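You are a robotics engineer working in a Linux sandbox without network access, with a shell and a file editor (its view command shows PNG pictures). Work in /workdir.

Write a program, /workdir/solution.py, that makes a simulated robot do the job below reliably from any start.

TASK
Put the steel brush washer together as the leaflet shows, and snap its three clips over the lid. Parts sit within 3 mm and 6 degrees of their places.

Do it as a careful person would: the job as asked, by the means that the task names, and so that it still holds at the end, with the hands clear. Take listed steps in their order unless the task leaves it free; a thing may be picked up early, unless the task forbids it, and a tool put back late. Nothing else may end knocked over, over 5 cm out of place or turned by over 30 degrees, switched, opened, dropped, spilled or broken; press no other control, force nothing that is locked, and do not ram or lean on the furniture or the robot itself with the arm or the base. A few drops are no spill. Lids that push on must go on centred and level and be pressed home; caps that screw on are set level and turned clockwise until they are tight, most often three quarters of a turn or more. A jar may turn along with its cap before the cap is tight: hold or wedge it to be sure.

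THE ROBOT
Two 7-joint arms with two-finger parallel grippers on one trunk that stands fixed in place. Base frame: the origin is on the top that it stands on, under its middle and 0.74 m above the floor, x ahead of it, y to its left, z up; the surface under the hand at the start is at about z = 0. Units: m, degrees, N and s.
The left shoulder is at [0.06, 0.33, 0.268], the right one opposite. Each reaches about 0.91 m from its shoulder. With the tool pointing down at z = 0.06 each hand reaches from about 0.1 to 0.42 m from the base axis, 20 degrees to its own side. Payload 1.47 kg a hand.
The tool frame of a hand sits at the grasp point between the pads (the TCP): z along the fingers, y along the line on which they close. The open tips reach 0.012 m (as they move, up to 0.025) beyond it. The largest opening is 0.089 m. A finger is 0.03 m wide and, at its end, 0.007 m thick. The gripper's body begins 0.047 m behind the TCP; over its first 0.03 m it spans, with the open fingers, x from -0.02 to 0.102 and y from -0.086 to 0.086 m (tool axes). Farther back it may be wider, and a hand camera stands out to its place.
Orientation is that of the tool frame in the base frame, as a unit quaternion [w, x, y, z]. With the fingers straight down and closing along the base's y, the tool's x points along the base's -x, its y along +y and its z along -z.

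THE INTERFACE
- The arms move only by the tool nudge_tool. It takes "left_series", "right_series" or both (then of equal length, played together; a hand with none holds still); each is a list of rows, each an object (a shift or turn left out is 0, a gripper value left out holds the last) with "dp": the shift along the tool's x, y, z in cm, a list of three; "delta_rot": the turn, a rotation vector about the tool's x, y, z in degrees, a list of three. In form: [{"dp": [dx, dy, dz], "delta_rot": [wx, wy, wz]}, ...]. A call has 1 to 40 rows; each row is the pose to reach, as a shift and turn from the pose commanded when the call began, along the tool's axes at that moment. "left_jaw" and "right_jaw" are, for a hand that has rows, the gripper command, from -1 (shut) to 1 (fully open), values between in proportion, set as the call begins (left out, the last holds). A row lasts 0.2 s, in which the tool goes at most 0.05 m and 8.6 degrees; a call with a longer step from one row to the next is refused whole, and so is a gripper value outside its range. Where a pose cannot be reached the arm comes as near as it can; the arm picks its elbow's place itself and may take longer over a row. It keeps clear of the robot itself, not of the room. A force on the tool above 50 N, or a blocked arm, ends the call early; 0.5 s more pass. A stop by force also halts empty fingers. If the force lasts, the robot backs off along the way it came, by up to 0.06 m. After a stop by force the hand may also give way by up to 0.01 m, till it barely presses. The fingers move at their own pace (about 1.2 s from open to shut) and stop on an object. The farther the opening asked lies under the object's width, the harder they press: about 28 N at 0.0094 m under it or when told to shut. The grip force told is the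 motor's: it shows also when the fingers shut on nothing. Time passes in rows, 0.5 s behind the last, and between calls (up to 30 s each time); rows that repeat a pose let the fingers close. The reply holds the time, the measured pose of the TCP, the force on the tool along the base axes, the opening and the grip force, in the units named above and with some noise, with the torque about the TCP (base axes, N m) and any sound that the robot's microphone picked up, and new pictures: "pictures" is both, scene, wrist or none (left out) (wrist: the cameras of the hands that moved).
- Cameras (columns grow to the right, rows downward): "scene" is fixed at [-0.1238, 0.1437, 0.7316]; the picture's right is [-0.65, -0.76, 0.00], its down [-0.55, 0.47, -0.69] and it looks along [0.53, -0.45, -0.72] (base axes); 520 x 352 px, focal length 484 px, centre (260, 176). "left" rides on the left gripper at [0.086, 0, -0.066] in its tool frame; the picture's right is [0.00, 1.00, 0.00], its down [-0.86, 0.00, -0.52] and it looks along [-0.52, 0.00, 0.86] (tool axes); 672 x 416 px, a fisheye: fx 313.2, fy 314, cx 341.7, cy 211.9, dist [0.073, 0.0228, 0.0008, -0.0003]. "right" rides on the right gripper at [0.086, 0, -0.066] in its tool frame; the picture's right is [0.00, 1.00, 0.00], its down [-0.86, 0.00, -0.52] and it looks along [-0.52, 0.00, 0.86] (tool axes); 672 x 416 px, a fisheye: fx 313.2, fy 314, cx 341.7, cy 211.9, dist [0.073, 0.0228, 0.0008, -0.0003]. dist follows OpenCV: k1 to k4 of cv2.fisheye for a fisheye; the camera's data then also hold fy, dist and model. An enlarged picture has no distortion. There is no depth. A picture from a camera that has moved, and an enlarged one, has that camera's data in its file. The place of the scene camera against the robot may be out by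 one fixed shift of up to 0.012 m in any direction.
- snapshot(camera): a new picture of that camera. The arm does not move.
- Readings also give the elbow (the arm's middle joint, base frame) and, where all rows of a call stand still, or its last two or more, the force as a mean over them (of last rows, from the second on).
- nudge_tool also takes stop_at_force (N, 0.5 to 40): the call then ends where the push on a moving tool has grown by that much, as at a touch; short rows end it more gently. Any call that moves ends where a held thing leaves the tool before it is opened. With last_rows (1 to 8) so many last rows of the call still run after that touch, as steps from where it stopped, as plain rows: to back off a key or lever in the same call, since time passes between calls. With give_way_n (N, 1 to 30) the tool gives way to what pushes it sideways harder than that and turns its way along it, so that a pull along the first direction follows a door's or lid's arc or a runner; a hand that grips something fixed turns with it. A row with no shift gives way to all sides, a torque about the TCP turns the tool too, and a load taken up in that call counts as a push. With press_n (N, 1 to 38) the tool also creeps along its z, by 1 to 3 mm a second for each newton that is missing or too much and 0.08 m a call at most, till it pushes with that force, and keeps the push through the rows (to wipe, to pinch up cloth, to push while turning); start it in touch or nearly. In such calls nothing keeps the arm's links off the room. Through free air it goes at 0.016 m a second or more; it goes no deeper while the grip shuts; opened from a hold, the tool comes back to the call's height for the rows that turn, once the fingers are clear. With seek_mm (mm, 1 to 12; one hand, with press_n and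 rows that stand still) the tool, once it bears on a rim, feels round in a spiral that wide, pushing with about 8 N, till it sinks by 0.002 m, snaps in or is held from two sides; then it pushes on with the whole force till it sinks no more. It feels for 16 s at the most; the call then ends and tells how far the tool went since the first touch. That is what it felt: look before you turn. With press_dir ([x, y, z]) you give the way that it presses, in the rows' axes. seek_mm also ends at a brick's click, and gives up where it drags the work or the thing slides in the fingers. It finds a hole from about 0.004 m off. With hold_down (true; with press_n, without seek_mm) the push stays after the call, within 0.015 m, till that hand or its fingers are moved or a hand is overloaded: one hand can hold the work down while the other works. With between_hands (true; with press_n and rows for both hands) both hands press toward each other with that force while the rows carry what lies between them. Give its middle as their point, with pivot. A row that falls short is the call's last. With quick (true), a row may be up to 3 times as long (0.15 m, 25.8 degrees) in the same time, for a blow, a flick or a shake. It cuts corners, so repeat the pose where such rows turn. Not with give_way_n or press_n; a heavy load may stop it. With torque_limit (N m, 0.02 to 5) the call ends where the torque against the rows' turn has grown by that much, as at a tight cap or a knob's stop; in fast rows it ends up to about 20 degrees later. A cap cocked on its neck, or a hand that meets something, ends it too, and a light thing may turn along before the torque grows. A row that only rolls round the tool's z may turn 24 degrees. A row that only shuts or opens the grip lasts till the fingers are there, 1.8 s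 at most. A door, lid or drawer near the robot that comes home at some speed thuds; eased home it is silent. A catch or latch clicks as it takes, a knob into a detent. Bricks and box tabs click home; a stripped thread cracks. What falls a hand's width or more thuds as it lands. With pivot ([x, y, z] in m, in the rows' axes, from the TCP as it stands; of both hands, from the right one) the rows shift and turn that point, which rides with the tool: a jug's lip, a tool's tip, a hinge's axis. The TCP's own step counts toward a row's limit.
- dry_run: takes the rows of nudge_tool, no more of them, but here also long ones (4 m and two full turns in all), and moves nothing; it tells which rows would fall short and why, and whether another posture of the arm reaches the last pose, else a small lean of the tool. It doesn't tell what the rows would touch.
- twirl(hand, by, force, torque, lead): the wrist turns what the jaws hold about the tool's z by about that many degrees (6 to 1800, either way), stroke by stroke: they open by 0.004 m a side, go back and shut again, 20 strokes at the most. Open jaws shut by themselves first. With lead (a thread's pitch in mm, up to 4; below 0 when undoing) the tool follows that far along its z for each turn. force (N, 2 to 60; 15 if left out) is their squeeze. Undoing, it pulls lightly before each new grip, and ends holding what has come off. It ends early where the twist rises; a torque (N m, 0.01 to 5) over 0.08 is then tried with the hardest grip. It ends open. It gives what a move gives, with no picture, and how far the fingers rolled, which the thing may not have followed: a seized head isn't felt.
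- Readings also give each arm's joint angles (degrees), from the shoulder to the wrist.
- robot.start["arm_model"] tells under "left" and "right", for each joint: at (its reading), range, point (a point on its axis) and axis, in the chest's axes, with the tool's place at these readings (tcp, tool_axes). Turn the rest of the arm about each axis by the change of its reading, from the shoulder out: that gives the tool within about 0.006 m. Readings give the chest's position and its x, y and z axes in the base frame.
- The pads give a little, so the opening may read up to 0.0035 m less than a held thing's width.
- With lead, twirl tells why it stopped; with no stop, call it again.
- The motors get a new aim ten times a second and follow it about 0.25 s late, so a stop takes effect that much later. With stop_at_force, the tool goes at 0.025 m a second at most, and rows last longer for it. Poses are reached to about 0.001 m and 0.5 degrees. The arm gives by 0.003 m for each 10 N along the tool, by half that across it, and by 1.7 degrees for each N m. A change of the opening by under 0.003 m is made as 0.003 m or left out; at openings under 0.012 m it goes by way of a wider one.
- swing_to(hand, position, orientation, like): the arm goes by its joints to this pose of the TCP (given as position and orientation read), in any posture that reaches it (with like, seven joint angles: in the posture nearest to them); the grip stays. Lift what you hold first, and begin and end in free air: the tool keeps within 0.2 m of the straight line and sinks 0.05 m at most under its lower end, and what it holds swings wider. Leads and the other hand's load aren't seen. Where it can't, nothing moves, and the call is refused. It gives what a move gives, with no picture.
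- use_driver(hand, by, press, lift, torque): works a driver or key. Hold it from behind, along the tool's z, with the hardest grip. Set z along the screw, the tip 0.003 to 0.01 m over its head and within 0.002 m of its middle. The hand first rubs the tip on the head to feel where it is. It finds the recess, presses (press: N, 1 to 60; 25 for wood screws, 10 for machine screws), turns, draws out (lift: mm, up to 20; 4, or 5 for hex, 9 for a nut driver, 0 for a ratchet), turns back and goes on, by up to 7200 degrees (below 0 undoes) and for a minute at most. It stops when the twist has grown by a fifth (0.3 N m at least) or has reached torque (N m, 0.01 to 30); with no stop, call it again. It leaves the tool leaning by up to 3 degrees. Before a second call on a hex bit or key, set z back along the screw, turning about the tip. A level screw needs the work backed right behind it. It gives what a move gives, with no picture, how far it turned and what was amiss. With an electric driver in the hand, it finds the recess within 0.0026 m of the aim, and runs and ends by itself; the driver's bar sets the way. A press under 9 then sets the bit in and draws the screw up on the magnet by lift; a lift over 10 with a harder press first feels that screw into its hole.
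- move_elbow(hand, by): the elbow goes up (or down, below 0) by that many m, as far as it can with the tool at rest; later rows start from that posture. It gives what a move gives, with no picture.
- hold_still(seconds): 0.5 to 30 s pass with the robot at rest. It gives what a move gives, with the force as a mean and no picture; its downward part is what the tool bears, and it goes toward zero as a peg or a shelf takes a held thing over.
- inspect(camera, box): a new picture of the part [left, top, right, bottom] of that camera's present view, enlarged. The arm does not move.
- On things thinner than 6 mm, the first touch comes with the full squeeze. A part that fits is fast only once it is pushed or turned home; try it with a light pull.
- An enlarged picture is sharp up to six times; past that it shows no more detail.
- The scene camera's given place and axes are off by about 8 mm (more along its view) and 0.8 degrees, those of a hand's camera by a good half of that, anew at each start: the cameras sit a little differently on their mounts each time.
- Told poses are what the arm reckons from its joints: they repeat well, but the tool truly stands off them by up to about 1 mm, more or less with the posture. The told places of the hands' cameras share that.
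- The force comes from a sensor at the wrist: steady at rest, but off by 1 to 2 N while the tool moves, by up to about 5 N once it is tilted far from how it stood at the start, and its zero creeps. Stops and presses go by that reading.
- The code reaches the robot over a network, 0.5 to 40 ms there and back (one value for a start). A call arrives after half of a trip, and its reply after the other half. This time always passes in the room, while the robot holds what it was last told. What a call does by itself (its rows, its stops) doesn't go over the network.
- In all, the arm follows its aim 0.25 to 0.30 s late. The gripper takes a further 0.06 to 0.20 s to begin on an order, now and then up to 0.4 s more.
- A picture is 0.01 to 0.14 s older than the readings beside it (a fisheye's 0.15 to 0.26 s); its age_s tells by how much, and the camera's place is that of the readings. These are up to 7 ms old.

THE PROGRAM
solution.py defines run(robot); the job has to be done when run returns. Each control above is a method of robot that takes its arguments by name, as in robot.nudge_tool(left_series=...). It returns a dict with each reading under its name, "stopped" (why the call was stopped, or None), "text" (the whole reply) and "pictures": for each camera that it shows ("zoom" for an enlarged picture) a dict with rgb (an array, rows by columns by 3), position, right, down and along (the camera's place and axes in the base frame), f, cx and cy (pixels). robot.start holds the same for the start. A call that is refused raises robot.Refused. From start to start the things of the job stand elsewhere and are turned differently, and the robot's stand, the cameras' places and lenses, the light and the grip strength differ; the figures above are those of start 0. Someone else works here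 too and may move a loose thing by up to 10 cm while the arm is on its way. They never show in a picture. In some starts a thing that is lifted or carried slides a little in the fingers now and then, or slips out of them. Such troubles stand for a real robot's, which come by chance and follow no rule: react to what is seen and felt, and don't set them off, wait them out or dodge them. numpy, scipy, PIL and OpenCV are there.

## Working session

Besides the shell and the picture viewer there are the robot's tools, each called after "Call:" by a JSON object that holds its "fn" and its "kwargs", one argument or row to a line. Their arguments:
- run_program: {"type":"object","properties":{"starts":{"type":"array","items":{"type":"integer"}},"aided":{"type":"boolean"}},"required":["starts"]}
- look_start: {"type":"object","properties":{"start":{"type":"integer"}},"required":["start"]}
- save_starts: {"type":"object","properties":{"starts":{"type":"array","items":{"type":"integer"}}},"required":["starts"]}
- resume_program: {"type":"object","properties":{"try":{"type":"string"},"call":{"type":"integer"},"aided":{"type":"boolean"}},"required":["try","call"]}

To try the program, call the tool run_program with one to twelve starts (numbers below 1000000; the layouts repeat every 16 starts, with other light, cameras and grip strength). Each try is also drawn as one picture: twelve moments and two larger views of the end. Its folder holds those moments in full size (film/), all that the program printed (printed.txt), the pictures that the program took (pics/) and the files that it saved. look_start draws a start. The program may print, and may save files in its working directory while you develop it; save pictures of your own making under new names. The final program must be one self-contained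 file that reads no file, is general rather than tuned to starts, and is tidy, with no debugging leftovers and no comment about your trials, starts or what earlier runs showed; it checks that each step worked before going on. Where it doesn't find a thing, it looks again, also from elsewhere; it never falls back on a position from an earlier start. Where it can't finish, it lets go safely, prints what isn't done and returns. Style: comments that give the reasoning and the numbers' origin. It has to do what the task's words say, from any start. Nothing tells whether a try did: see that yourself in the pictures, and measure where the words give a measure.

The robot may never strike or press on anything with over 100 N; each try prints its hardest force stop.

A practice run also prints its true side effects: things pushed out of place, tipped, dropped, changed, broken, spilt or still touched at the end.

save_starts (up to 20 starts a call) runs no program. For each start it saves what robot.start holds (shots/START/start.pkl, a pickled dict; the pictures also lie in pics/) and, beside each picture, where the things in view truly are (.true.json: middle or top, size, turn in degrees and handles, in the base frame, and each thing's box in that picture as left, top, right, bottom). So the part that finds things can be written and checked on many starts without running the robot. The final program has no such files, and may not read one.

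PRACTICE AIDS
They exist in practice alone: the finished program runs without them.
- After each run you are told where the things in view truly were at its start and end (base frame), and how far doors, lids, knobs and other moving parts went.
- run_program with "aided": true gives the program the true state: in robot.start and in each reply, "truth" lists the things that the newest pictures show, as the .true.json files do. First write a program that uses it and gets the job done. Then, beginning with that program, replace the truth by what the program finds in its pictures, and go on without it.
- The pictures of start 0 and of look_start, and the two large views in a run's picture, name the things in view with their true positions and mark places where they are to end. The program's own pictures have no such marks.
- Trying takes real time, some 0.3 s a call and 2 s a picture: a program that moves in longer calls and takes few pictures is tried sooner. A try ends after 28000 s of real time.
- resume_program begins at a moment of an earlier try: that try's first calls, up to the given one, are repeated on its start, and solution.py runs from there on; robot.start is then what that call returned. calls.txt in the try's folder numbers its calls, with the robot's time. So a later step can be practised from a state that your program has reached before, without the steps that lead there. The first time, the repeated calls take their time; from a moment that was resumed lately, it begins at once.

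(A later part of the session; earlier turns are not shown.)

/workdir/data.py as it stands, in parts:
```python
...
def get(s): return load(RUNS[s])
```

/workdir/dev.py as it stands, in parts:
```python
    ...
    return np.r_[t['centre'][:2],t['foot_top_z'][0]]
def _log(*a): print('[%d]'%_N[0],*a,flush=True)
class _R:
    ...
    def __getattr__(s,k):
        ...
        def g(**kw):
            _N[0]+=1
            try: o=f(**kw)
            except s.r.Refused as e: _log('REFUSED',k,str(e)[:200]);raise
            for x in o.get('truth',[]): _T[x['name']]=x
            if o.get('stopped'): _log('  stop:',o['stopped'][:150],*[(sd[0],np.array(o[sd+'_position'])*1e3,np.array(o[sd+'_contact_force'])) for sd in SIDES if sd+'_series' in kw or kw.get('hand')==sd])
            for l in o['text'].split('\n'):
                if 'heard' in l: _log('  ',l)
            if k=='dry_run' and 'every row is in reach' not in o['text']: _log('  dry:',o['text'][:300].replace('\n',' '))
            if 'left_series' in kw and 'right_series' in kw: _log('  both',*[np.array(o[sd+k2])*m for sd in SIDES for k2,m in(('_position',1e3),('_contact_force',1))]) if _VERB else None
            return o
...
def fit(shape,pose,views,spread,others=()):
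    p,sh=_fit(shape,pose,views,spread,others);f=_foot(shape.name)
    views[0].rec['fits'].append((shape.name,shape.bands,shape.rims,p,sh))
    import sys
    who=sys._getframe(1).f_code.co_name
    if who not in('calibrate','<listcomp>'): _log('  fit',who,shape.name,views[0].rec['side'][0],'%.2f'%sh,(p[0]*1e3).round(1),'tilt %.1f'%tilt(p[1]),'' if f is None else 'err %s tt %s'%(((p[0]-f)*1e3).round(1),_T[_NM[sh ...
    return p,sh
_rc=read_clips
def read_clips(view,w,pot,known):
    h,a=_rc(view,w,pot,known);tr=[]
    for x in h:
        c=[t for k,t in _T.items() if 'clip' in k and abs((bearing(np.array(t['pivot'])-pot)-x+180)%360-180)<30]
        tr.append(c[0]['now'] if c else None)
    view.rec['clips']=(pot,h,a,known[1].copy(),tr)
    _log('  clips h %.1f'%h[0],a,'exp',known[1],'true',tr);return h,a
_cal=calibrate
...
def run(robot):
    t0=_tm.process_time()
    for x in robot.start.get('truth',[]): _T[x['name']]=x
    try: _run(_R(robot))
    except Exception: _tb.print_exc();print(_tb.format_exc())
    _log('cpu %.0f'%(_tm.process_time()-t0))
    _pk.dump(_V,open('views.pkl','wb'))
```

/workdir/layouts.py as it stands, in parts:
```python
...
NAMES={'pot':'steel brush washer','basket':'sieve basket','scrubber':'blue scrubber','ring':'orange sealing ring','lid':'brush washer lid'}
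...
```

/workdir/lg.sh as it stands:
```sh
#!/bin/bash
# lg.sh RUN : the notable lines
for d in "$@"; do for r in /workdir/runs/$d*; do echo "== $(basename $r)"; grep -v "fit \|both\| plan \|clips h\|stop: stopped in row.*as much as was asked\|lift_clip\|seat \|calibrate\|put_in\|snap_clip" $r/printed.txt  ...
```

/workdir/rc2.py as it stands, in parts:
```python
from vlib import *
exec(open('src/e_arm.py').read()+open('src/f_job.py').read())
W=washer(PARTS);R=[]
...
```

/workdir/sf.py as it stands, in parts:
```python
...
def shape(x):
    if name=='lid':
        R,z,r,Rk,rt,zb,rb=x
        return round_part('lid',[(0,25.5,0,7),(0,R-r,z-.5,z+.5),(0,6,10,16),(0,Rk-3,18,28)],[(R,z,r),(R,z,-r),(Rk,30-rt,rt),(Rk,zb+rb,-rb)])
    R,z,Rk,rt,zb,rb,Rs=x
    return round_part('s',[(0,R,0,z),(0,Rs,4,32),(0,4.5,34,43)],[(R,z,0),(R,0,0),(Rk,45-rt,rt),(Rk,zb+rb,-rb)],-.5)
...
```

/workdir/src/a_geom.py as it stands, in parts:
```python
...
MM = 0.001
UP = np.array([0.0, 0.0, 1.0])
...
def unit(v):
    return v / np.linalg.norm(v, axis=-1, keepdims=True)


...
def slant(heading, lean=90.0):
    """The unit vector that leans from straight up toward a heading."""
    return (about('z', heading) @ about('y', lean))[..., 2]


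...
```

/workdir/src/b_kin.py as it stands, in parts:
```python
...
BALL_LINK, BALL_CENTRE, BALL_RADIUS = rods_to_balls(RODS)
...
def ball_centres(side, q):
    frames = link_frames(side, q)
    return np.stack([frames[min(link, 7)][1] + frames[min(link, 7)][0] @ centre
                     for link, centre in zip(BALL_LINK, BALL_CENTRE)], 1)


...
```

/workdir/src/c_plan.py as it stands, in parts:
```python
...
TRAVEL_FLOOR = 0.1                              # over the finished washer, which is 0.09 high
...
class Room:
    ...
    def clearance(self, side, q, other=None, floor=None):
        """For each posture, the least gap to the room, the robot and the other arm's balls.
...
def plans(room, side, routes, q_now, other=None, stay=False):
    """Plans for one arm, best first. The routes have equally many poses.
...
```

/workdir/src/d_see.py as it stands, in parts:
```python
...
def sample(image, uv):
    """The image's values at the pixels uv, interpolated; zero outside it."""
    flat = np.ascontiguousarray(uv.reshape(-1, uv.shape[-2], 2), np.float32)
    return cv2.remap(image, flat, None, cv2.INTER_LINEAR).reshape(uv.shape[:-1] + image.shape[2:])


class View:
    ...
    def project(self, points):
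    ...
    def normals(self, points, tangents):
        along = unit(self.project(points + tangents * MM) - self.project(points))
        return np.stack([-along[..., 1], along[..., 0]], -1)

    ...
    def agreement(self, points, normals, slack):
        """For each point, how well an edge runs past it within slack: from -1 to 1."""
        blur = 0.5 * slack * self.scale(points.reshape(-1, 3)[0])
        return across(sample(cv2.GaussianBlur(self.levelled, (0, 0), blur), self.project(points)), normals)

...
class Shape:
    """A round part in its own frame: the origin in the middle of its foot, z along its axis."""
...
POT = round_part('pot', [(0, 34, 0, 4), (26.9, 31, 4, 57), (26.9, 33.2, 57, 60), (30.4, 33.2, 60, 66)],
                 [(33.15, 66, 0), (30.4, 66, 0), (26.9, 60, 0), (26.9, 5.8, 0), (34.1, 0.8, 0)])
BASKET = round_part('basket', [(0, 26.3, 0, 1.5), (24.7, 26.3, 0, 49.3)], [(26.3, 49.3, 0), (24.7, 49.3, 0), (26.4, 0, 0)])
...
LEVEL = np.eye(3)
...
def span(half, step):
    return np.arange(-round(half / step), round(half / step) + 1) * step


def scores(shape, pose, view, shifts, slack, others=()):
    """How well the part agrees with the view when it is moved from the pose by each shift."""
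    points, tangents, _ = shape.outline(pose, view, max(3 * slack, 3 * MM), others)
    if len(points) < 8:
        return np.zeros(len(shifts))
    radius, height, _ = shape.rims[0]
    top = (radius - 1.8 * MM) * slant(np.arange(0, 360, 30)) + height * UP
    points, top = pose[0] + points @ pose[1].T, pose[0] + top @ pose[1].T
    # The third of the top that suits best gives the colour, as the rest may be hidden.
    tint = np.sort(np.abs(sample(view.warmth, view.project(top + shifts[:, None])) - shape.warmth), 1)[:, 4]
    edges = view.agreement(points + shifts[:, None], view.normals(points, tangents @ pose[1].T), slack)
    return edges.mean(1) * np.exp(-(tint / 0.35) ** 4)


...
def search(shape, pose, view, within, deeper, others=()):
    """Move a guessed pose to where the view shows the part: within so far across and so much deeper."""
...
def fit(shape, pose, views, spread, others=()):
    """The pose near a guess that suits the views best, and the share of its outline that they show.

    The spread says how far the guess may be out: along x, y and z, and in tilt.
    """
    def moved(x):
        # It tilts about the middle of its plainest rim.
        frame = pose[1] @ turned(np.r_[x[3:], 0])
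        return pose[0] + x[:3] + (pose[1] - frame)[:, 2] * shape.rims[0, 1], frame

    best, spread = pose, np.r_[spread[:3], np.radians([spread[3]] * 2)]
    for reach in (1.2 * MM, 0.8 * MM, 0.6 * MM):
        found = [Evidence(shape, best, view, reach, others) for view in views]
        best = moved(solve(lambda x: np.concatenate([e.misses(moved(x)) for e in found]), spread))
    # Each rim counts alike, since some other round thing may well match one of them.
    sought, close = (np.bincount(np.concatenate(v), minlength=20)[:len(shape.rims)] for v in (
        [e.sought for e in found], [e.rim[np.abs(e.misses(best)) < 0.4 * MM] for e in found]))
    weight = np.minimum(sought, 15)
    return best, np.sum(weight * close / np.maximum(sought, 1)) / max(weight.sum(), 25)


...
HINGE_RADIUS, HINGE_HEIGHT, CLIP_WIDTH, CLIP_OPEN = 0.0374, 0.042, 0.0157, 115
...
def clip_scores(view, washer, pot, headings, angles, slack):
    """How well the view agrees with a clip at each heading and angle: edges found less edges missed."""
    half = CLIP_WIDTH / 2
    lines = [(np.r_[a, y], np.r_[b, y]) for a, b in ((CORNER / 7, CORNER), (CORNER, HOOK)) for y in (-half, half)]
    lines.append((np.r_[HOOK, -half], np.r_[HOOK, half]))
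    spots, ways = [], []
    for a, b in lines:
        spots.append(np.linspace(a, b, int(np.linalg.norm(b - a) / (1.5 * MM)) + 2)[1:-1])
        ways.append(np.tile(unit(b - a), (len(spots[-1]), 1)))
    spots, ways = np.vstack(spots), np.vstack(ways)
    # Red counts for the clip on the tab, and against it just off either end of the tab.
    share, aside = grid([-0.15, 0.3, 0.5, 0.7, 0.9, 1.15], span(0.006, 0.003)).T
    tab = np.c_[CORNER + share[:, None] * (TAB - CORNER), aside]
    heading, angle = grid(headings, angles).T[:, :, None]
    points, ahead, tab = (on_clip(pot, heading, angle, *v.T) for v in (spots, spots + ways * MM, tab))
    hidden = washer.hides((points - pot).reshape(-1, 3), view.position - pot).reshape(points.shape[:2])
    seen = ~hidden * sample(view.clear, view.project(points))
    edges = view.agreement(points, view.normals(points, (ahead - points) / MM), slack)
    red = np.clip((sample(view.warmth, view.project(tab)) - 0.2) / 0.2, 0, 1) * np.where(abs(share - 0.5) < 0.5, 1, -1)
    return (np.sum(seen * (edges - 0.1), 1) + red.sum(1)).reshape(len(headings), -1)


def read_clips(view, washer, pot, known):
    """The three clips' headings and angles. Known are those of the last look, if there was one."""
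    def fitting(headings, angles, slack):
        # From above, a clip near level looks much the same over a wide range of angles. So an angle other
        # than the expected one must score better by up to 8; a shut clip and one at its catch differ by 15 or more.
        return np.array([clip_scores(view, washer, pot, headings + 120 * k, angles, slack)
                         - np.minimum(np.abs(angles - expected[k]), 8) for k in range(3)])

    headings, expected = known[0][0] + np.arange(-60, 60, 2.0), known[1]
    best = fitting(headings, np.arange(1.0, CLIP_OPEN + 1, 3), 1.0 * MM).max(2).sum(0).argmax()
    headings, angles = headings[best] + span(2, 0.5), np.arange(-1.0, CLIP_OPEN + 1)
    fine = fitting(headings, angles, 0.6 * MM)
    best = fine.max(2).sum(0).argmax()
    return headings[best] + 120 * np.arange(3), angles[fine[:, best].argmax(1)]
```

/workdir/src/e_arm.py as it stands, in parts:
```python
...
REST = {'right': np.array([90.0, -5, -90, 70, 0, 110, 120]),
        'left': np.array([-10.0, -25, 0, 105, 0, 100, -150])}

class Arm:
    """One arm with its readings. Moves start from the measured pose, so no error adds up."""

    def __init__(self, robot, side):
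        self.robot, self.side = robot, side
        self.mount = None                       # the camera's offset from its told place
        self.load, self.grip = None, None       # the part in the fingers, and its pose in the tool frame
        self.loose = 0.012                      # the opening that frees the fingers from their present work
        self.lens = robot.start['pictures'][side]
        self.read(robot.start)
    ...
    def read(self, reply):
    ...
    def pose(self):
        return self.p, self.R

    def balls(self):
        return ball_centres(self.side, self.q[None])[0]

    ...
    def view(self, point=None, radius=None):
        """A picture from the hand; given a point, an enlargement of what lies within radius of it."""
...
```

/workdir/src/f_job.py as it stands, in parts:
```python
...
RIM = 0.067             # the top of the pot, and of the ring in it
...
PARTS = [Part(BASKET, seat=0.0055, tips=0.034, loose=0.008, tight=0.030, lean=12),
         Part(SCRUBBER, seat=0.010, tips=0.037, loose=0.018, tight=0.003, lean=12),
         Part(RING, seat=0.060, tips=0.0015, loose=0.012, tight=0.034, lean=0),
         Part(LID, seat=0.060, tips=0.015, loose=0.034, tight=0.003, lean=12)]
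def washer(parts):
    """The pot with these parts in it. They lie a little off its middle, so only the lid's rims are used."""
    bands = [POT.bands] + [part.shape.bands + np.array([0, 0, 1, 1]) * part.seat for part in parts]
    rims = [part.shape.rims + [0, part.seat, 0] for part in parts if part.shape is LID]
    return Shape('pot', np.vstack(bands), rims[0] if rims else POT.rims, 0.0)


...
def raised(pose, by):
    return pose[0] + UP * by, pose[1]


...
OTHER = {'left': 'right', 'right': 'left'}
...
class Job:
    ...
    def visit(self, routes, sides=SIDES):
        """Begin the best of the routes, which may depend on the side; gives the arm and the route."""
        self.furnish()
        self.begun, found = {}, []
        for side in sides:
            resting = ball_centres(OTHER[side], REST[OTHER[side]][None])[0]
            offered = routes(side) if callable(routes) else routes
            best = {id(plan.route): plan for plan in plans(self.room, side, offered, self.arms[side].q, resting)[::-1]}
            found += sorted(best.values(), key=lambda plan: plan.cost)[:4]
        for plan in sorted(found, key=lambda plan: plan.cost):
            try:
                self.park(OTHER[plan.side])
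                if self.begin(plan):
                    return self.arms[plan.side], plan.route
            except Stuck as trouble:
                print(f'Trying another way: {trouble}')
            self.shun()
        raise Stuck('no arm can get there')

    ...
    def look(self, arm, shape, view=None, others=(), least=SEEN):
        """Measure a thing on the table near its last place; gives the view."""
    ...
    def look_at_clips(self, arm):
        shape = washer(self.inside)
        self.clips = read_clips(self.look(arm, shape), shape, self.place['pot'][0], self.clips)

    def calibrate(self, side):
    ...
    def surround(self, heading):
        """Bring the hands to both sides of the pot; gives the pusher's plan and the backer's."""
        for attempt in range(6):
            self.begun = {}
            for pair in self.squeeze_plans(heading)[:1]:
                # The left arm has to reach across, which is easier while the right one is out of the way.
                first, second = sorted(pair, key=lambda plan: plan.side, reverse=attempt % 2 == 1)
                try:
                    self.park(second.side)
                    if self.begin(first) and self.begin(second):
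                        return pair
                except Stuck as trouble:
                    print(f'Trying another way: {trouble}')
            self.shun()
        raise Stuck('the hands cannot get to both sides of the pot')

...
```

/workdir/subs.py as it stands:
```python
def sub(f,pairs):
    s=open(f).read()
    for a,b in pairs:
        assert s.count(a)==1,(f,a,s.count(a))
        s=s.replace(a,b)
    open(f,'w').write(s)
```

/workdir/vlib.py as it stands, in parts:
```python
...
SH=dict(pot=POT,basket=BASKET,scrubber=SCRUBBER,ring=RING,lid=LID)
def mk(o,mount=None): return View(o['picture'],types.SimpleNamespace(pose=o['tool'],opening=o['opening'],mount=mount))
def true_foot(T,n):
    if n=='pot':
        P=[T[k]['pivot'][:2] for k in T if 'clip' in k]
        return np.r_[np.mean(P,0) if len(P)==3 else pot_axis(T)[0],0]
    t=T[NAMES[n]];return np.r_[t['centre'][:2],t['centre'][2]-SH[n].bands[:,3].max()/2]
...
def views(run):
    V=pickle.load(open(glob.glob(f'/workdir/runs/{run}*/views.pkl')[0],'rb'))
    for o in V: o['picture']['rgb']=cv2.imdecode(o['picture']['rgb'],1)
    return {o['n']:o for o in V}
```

View /workdir/pics/show.png

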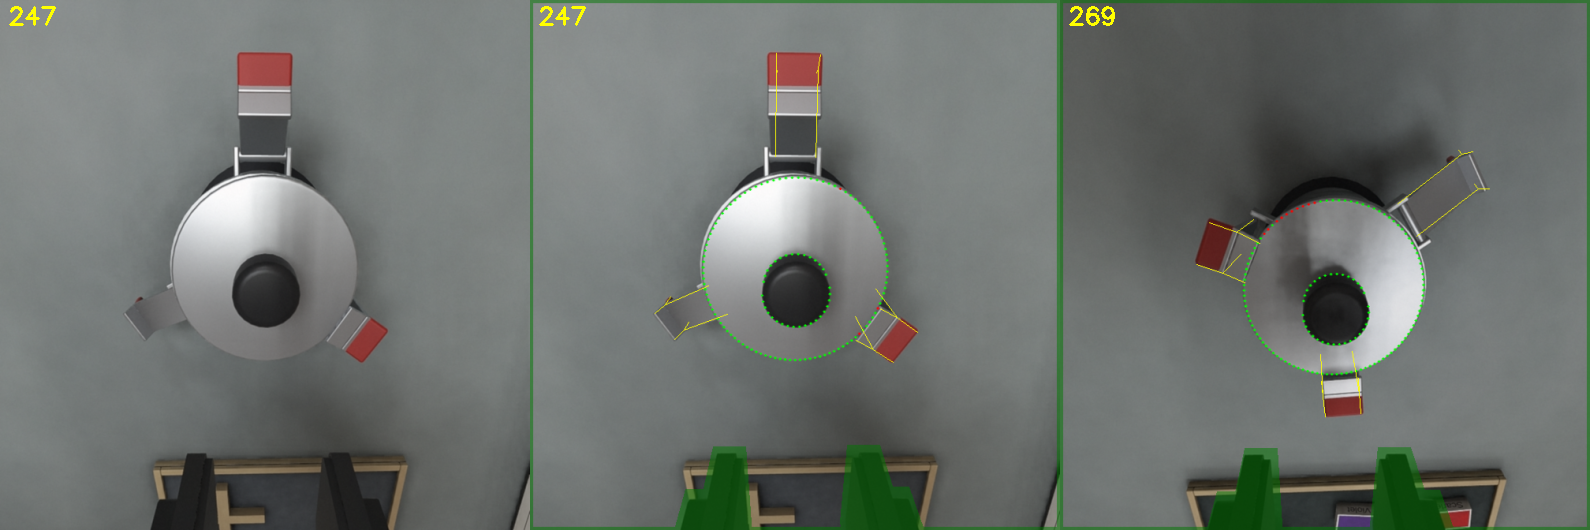

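```bash
cd /workdir; python - <<'P'
from subs import sub
s=open('src/d_see.py').read()
i=s.index('def read_clips')
s=s[:i]+'''def read_clips(view, washer, pot, known):
    """The pot's axis and its three clips' headings and angles, given the lid's axis and the last reading."""
    def fitting(headings, angles, slack):
        # From above, a clip near level looks much the same over a wide range of angles. So an angle other
        # than the expected one must score better by up to 8; a shut clip and one at its catch differ by 15 or more.
        return np.array([clip_scores(view, washer, pot, headings + 120 * k, angles, slack)
                         - np.minimum(np.abs(angles - known[1][k]), 8) for k in range(3)])

    headings, angles = known[0][0] + np.arange(-60, 60, 2.0), np.arange(0.0, CLIP_OPEN + 1, 2.5)
    heading = headings[fitting(headings, angles, 1.0 * MM).max(2).sum(0).argmax()]
    # The lid may lie 2 mm off the pot's axis. Each clip then seems turned a little to one side.
    turns = span(4, 0.5)
    turns = turns[(fitting(heading + turns, angles, 0.8 * MM).max(2) - np.abs(turns)).argmax(1)]
    pot = pot + 2 / 3 * 0.05 * np.radians(turns) @ slant(heading + 120 * np.arange(3) + 90)
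    headings, angles = heading + turns.mean() + span(1, 0.5), np.arange(-1.0, CLIP_OPEN + 1)
    fine = fitting(headings, angles, 0.6 * MM)
    best = fine.max(2).sum(0).argmax()
    return pot, (headings[best] + 120 * np.arange(3), angles[fine[:, best].argmax(1)])
'''
open('src/d_see.py','w').write(s)
sub('src/d_see.py',[
('''    # Red counts for the clip on the tab, and against it just off either end of the tab.
''','''    # Red counts for the clip on the tab, if that faces the eye, and else against it, as just off the tab's ends.
'''),
('''    red = np.clip((sample(view.warmth, view.project(tab)) - 0.2) / 0.2, 0, 1) * np.where(abs(share - 0.5) < 0.5, 1, -1)
    return (np.sum(seen * (edges - 0.1), 1) + red.sum(1)).reshape(len(headings), -1)
''','''    facing = np.sum(slant(heading, angle - 21) * unit(view.position - tab), -1)
    red = np.clip((sample(view.warmth, view.project(tab)) - 0.2) / 0.2, 0, 1)
    red *= np.where(abs(share - 0.5) < 0.5, np.clip(facing / 0.2, -1, 1), -1)
    return (np.sum(seen * (edges - 0.1), 1) + red.sum(1)).reshape(len(headings), -1)
'''),
])
sub('src/f_job.py',[
('''        self.clips = read_clips(self.look(arm, shape), shape, self.place['pot'][0], self.clips)
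''','''        view = self.look(arm, shape)
        axis, self.clips = read_clips(view, shape, self.place['pot'][0], self.clips)
        self.place['pot'] = axis, LEVEL
''')])
sub('dev.py',[("h,a=_rc(view,w,pot,known);tr=[]","ax,(h,a)=_rc(view,w,pot,known);tr=[]"),("'true',tr);return h,a","'true',tr,'lid off',((ax-pot)*1e3).round(1));return ax,(h,a)")])
P
cat > rc3.py <<'P'
from vlib import *
exec(open('src/e_arm.py').read()+open('src/f_job.py').read())
W=washer(PARTS);R=[];t=time.time();E=[]
for run in sys.argv[1:]:
    for n,o in views(run).items():
        if 'clips' not in o: continue
        pot,h,a,exp,tr=o['clips']
        if None in tr: continue
        v=mk(o,o['mount']);p=fit(W,(pot,LEVEL),[v],[10*MM,10*MM,1*MM,2])[0];pot=p[0]+(p[1][:,2]-UP)*W.rims[0,1]
        tr=np.array(tr);alt=np.where(tr<3,7,np.where(tr<14,0,np.where(tr<100,tr+36,79)))
        ax,(h2,a2)=read_clips(v,W,pot,(h,tr+np.where((tr>14)&(tr<110),6,0)));ax3,(h3,a3)=read_clips(v,W,pot,(h,alt))
        T=o['truth'];lid=np.array(T[NAMES['lid']]['centre'][:2])-true_foot(T,'pot')[:2]
        E.append(np.r_[lid*1e3,(pot-ax)[:2]*1e3])
        for k in range(3): R.append((tr[k],a2[k],a3[k],run,n))
for lo,hi in((-2,3),(3,14),(14,60),(60,100),(100,120)):
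    r=[x for x in R if lo<=x[0]<hi];e=np.array([[x[1]-x[0],x[2]-x[0]] for x in r])
    print(lo,hi,len(r),'good prior: %.1f..%.1f sd %.1f'%(e[:,0].min(),e[:,0].max(),e[:,0].std()),'wrong prior: %.1f..%.1f'%(e[:,1].min(),e[:,1].max()),'n>3.5: %d'%(abs(e[:,1])>3.5).sum(),[(x[3][-7:],x[4],x[0],x[1]) for x in r if abs(x[1]-x[0])>(3 if hi<15 else 7)][:6])
E=np.array(E);print('lid off rms %.2f, after %.2f'%(np.sqrt((E[:,:2]**2).mean()),np.sqrt(((E[:,:2]-E[:,2:])**2).mean())),'%.1f s a look'%((time.time()-t)/len(E)/2))
P
export OMP_NUM_THREADS=1 OPENBLAS_NUM_THREADS=1; (python rc3.py 029_start3 029_start5 025_start0 > /tmp/a.txt &  python rc3.py 029_start4 024_start2 025_start3 > /tmp/b.txt; wait); cat /tmp/a.txt /tmp/b.txt
```

```text
-2 3 18 good prior: -1.0..1.0 sd 0.9 wrong prior: -1.0..2.0 n>3.5: 0 []
3 14 82 good prior: -2.2..1.9 sd 0.6 wrong prior: -3.1..1.9 n>3.5: 0 []
14 60 22 good prior: 0.2..5.5 sd 1.8 wrong prior: -2.0..17.4 n>3.5: 4 []
60 100 20 good prior: -10.9..6.6 sd 6.1 wrong prior: -10.9..35.7 n>3.5: 13 [('_start5', 292, np.float64(77.8), np.float64(67.0)), ('_start5', 296, np.float64(77.8), np.float64(67.0)), ('_start0', 270, np.float64(76.9), np.float64(66.0))]
100 120 77 good prior: 0.0..0.0 sd 0.0 wrong prior: -10.0..0.0 n>3.5: 1 []
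lid off rms 0.62, after 0.43 1.8 s a look
-2 3 12 good prior: -1.0..2.0 sd 0.9 wrong prior: -1.0..2.0 n>3.5: 0 []
3 14 83 good prior: -2.2..0.9 sd 0.7 wrong prior: -4.2..0.8 n>3.5: 1 []
14 60 18 good prior: -0.9..6.0 sd 2.2 wrong prior: -7.0..16.6 n>3.5: 4 []
60 100 23 good prior: -19.8..6.3 sd 6.0 wrong prior: -11.5..36.2 n>3.5: 19 [('_start3', 464, np.float64(63.8), np.float64(44.0))]
100 120 53 good prior: -1.0..0.0 sd 0.1 wrong prior: -5.0..0.0 n>3.5: 1 []
lid off rms 0.47, after 0.39 1.8 s a look
```

```bash
cd /workdir; python - <<'P'
from subs import sub
sub('src/d_see.py',[
('''def scores(shape, pose, view, shifts, slack, others=()):
''','''def colour_match(shape, pose, view, shifts):
    """From 0 to 1. The third of the top that suits best gives the colour, as the rest may be hidden."""
    radius, height, _ = shape.rims[0]
    top = pose[0] + ((radius - 1.8 * MM) * slant(np.arange(0, 360, 30)) + height * UP) @ pose[1].T
    tint = np.sort(np.abs(sample(view.warmth, view.project(top + shifts[:, None])) - shape.warmth), 1)[:, 4]
    return np.exp(-(tint / 0.35) ** 4)


def scores(shape, pose, view, shifts, slack, others=()):
'''),
('''    radius, height, _ = shape.rims[0]
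    top = (radius - 1.8 * MM) * slant(np.arange(0, 360, 30)) + height * UP
    points, top = pose[0] + points @ pose[1].T, pose[0] + top @ pose[1].T
    # The third of the top that suits best gives the colour, as the rest may be hidden.
    tint = np.sort(np.abs(sample(view.warmth, view.project(top + shifts[:, None])) - shape.warmth), 1)[:, 4]
    edges = view.agreement(points + shifts[:, None], view.normals(points, tangents @ pose[1].T), slack)
    return edges.mean(1) * np.exp(-(tint / 0.35) ** 4)
''','''    points = pose[0] + points @ pose[1].T
    edges = view.agreement(points + shifts[:, None], view.normals(points, tangents @ pose[1].T), slack)
    return edges.mean(1) * colour_match(shape, pose, view, shifts)
'''),
('''    return best, np.sum(weight * close / np.maximum(sought, 1)) / max(weight.sum(), 25)
''','''    colour = max(colour_match(shape, best, view, np.zeros((1, 3)))[0] for view in views)
    return best, colour * np.sum(weight * close / np.maximum(sought, 1)) / max(weight.sum(), 25)
'''),
])
sub('src/f_job.py',[
('''                # The left arm has to reach across, which is easier while the right one is out of the way.
                first, second = sorted(pair, key=lambda plan: plan.side, reverse=attempt % 2 == 1)
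''','''                # The arm that goes first must keep clear of the other one at rest.
                first, second = sorted(pair, reverse=attempt % 3 < 2, key=lambda plan: self.room.clearance(
                    plan.side, plan.joints[:1], resting(OTHER[plan.side]), TRAVEL_FLOOR))
'''),
('''            resting = ball_centres(OTHER[side], REST[OTHER[side]][None])[0]
            offered = routes(side) if callable(routes) else routes
            best = {id(plan.route): plan for plan in plans(self.room, side, offered, self.arms[side].q, resting)[::-1]}
''','''            offered = routes(side) if callable(routes) else routes
            feasible = plans(self.room, side, offered, self.arms[side].q, resting(OTHER[side]))
            best = {id(plan.route): plan for plan in feasible[::-1]}
'''),
])
sub('src/e_arm.py',[('''class Arm:
''','''def resting(side):
    return ball_centres(side, REST[side][None])[0]


class Arm:
''')])
sub('dev.py',[
("def _log(*a): print('[%d]'%_N[0],*a,flush=True)","""_F=open('log.txt','w');_pr=print
def _log(*a): _pr('[%d]'%_N[0],*a,file=_F,flush=True)
def print(*a): _log(*a);_pr('[%d]'%_N[0],*[str(x)[:110] for x in a]) if 'another way' not in str(a[0]) else None"""),
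("    except Exception: _tb.print_exc();print(_tb.format_exc())","    except Exception: _pr(_tb.format_exc());_log(_tb.format_exc())"),
("except s.r.Refused as e: _log('REFUSED',k,str(e)[:200]);raise","""except s.r.Refused as e:
                x=''
                if k=='swing_to':
                    A=_JOB[0].arms;sd=kw['hand'];d=cdist(ball_centres(sd,np.array([kw['like']]))[0],A[OTHER[sd]].balls())-BALL_RADIUS[:,None]-BALL_RADIUS;i=np.unravel_index(d.argmin(),d.shape)
                    x='%s from %s to %s other %s gap %.0f (%d-%d)'%(sd,A[sd].q.round(),np.round(kw['like']),A[OTHER[sd]].q.round(),d.min()*1e3,BALL_LINK[i[0]],BALL_LINK[i[1]])
                _log('REFUSED',k,str(e)[:60],x);raise"""),
])
s=open('lg.sh').read().replace('printed.txt','log.txt');open('lg.sh','w').write(s)
P
cat > rf2.py <<'P'
# true shares with colour, and false shares of each part in a pot that lacks it
from vlib import *
exec(open('src/e_arm.py').read()+open('src/f_job.py').read())
import collections
C=collections.defaultdict(list);Fa=collections.defaultdict(list)
for run in sys.argv[1:]:
    for n,o in views(run).items():
        v=mk(o,o['mount']);best={}
        for name,b,r,p,sh in o['fits']:
            if sh>best.get(name,(0,))[0]: best[name]=(sh,b,r,p)
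        for name,(sh,b,r,p) in best.items():
            if sh>.42 and NAMES[name] in o['truth'] and np.linalg.norm(true_foot(o['truth'],name)-p[0])<.006: C[name].append(colour_match(Shape(name,b,r,SH[name].warmth),p,v,np.zeros((1,3)))[0])
        if list(best)==['pot'] and len(best['pot'][1])==4 and o['mount'] is None and best['pot'][0]>.6:
            pot=best['pot'][3];oth=[(POT,pot)]
            Fa['basket'].append([fit(BASKET,search(BASKET,raised(pot,h),v,w,d,oth),[v],[3*MM]*3+[3],oth)[1] for h,w,d in((.0055,3*MM,0),(.0055,4*MM,6*MM),(RIM,14*MM,6*MM))])
for k,x in C.items(): print(k,len(x),np.sort(x)[:6].round(2))
print(np.sort(Fa['basket'],0)[-6:].round(2).T)
P
export OMP_NUM_THREADS=1 OPENBLAS_NUM_THREADS=1; python rf2.py 029_start3 029_start4 029_start5 029_start6 025_start0 025_start1
```

```text
basket 33 [1. 1. 1. 1. 1. 1.]
pot 203 [1. 1. 1. 1. 1. 1.]
scrubber 28 [0.89 0.98 0.99 0.99 0.99 0.99]
ring 25 [1. 1. 1. 1. 1. 1.]
lid 37 [1. 1. 1. 1. 1. 1.]
[[0.2  0.21 0.21 0.22 0.22 0.32]
 [0.49 0.49 0.49 0.49 0.51 0.51]
 [0.55 0.58 0.6  0.6  0.63 0.7 ]]
```

```bash
cd /workdir && ls && wc -l src/*.py dev.py
```

```text
an2.py
an3.py
an4.py
an_margin.py
bak
build.sh
cc.py
collect.py
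data.py
dev.py
e1.py
e10.py
e11.py
e12.py
e13.py
e14.py
e2.py
e3.py
e4.py
e5.py
e6.py
e7.py
e8.py
e9.py
fm.py
k0.py
kin.py
last.sh
layouts.py
lg.sh
lib0.py
m1.py
m2.py
m3.py
m4.py
m5.py
meas.py
mk.sh
mont.py
ov.py
pics
rc.py
rc2.py
rc3.py
rf.py
rf2.py
runs
sf.py
sf2.py
shots
show.py
solution.py
src
start0
subs.py
summ.py
t_ik.py
t_plan.py
t_snap.py
tile.py
v0.py
v1.py
v2.py
v3.py
v4.py
v5.py
v6.py
v7.py
v8.py
v9.py
vlib.py
x_body.py
x_margin.py
x_margin2.py
  111 src/a_geom.py
  132 src/b_kin.py
  142 src/c_plan.py
  376 src/d_see.py
  130 src/e_arm.py
  661 src/f_job.py
  103 dev.py
 1655 total
```

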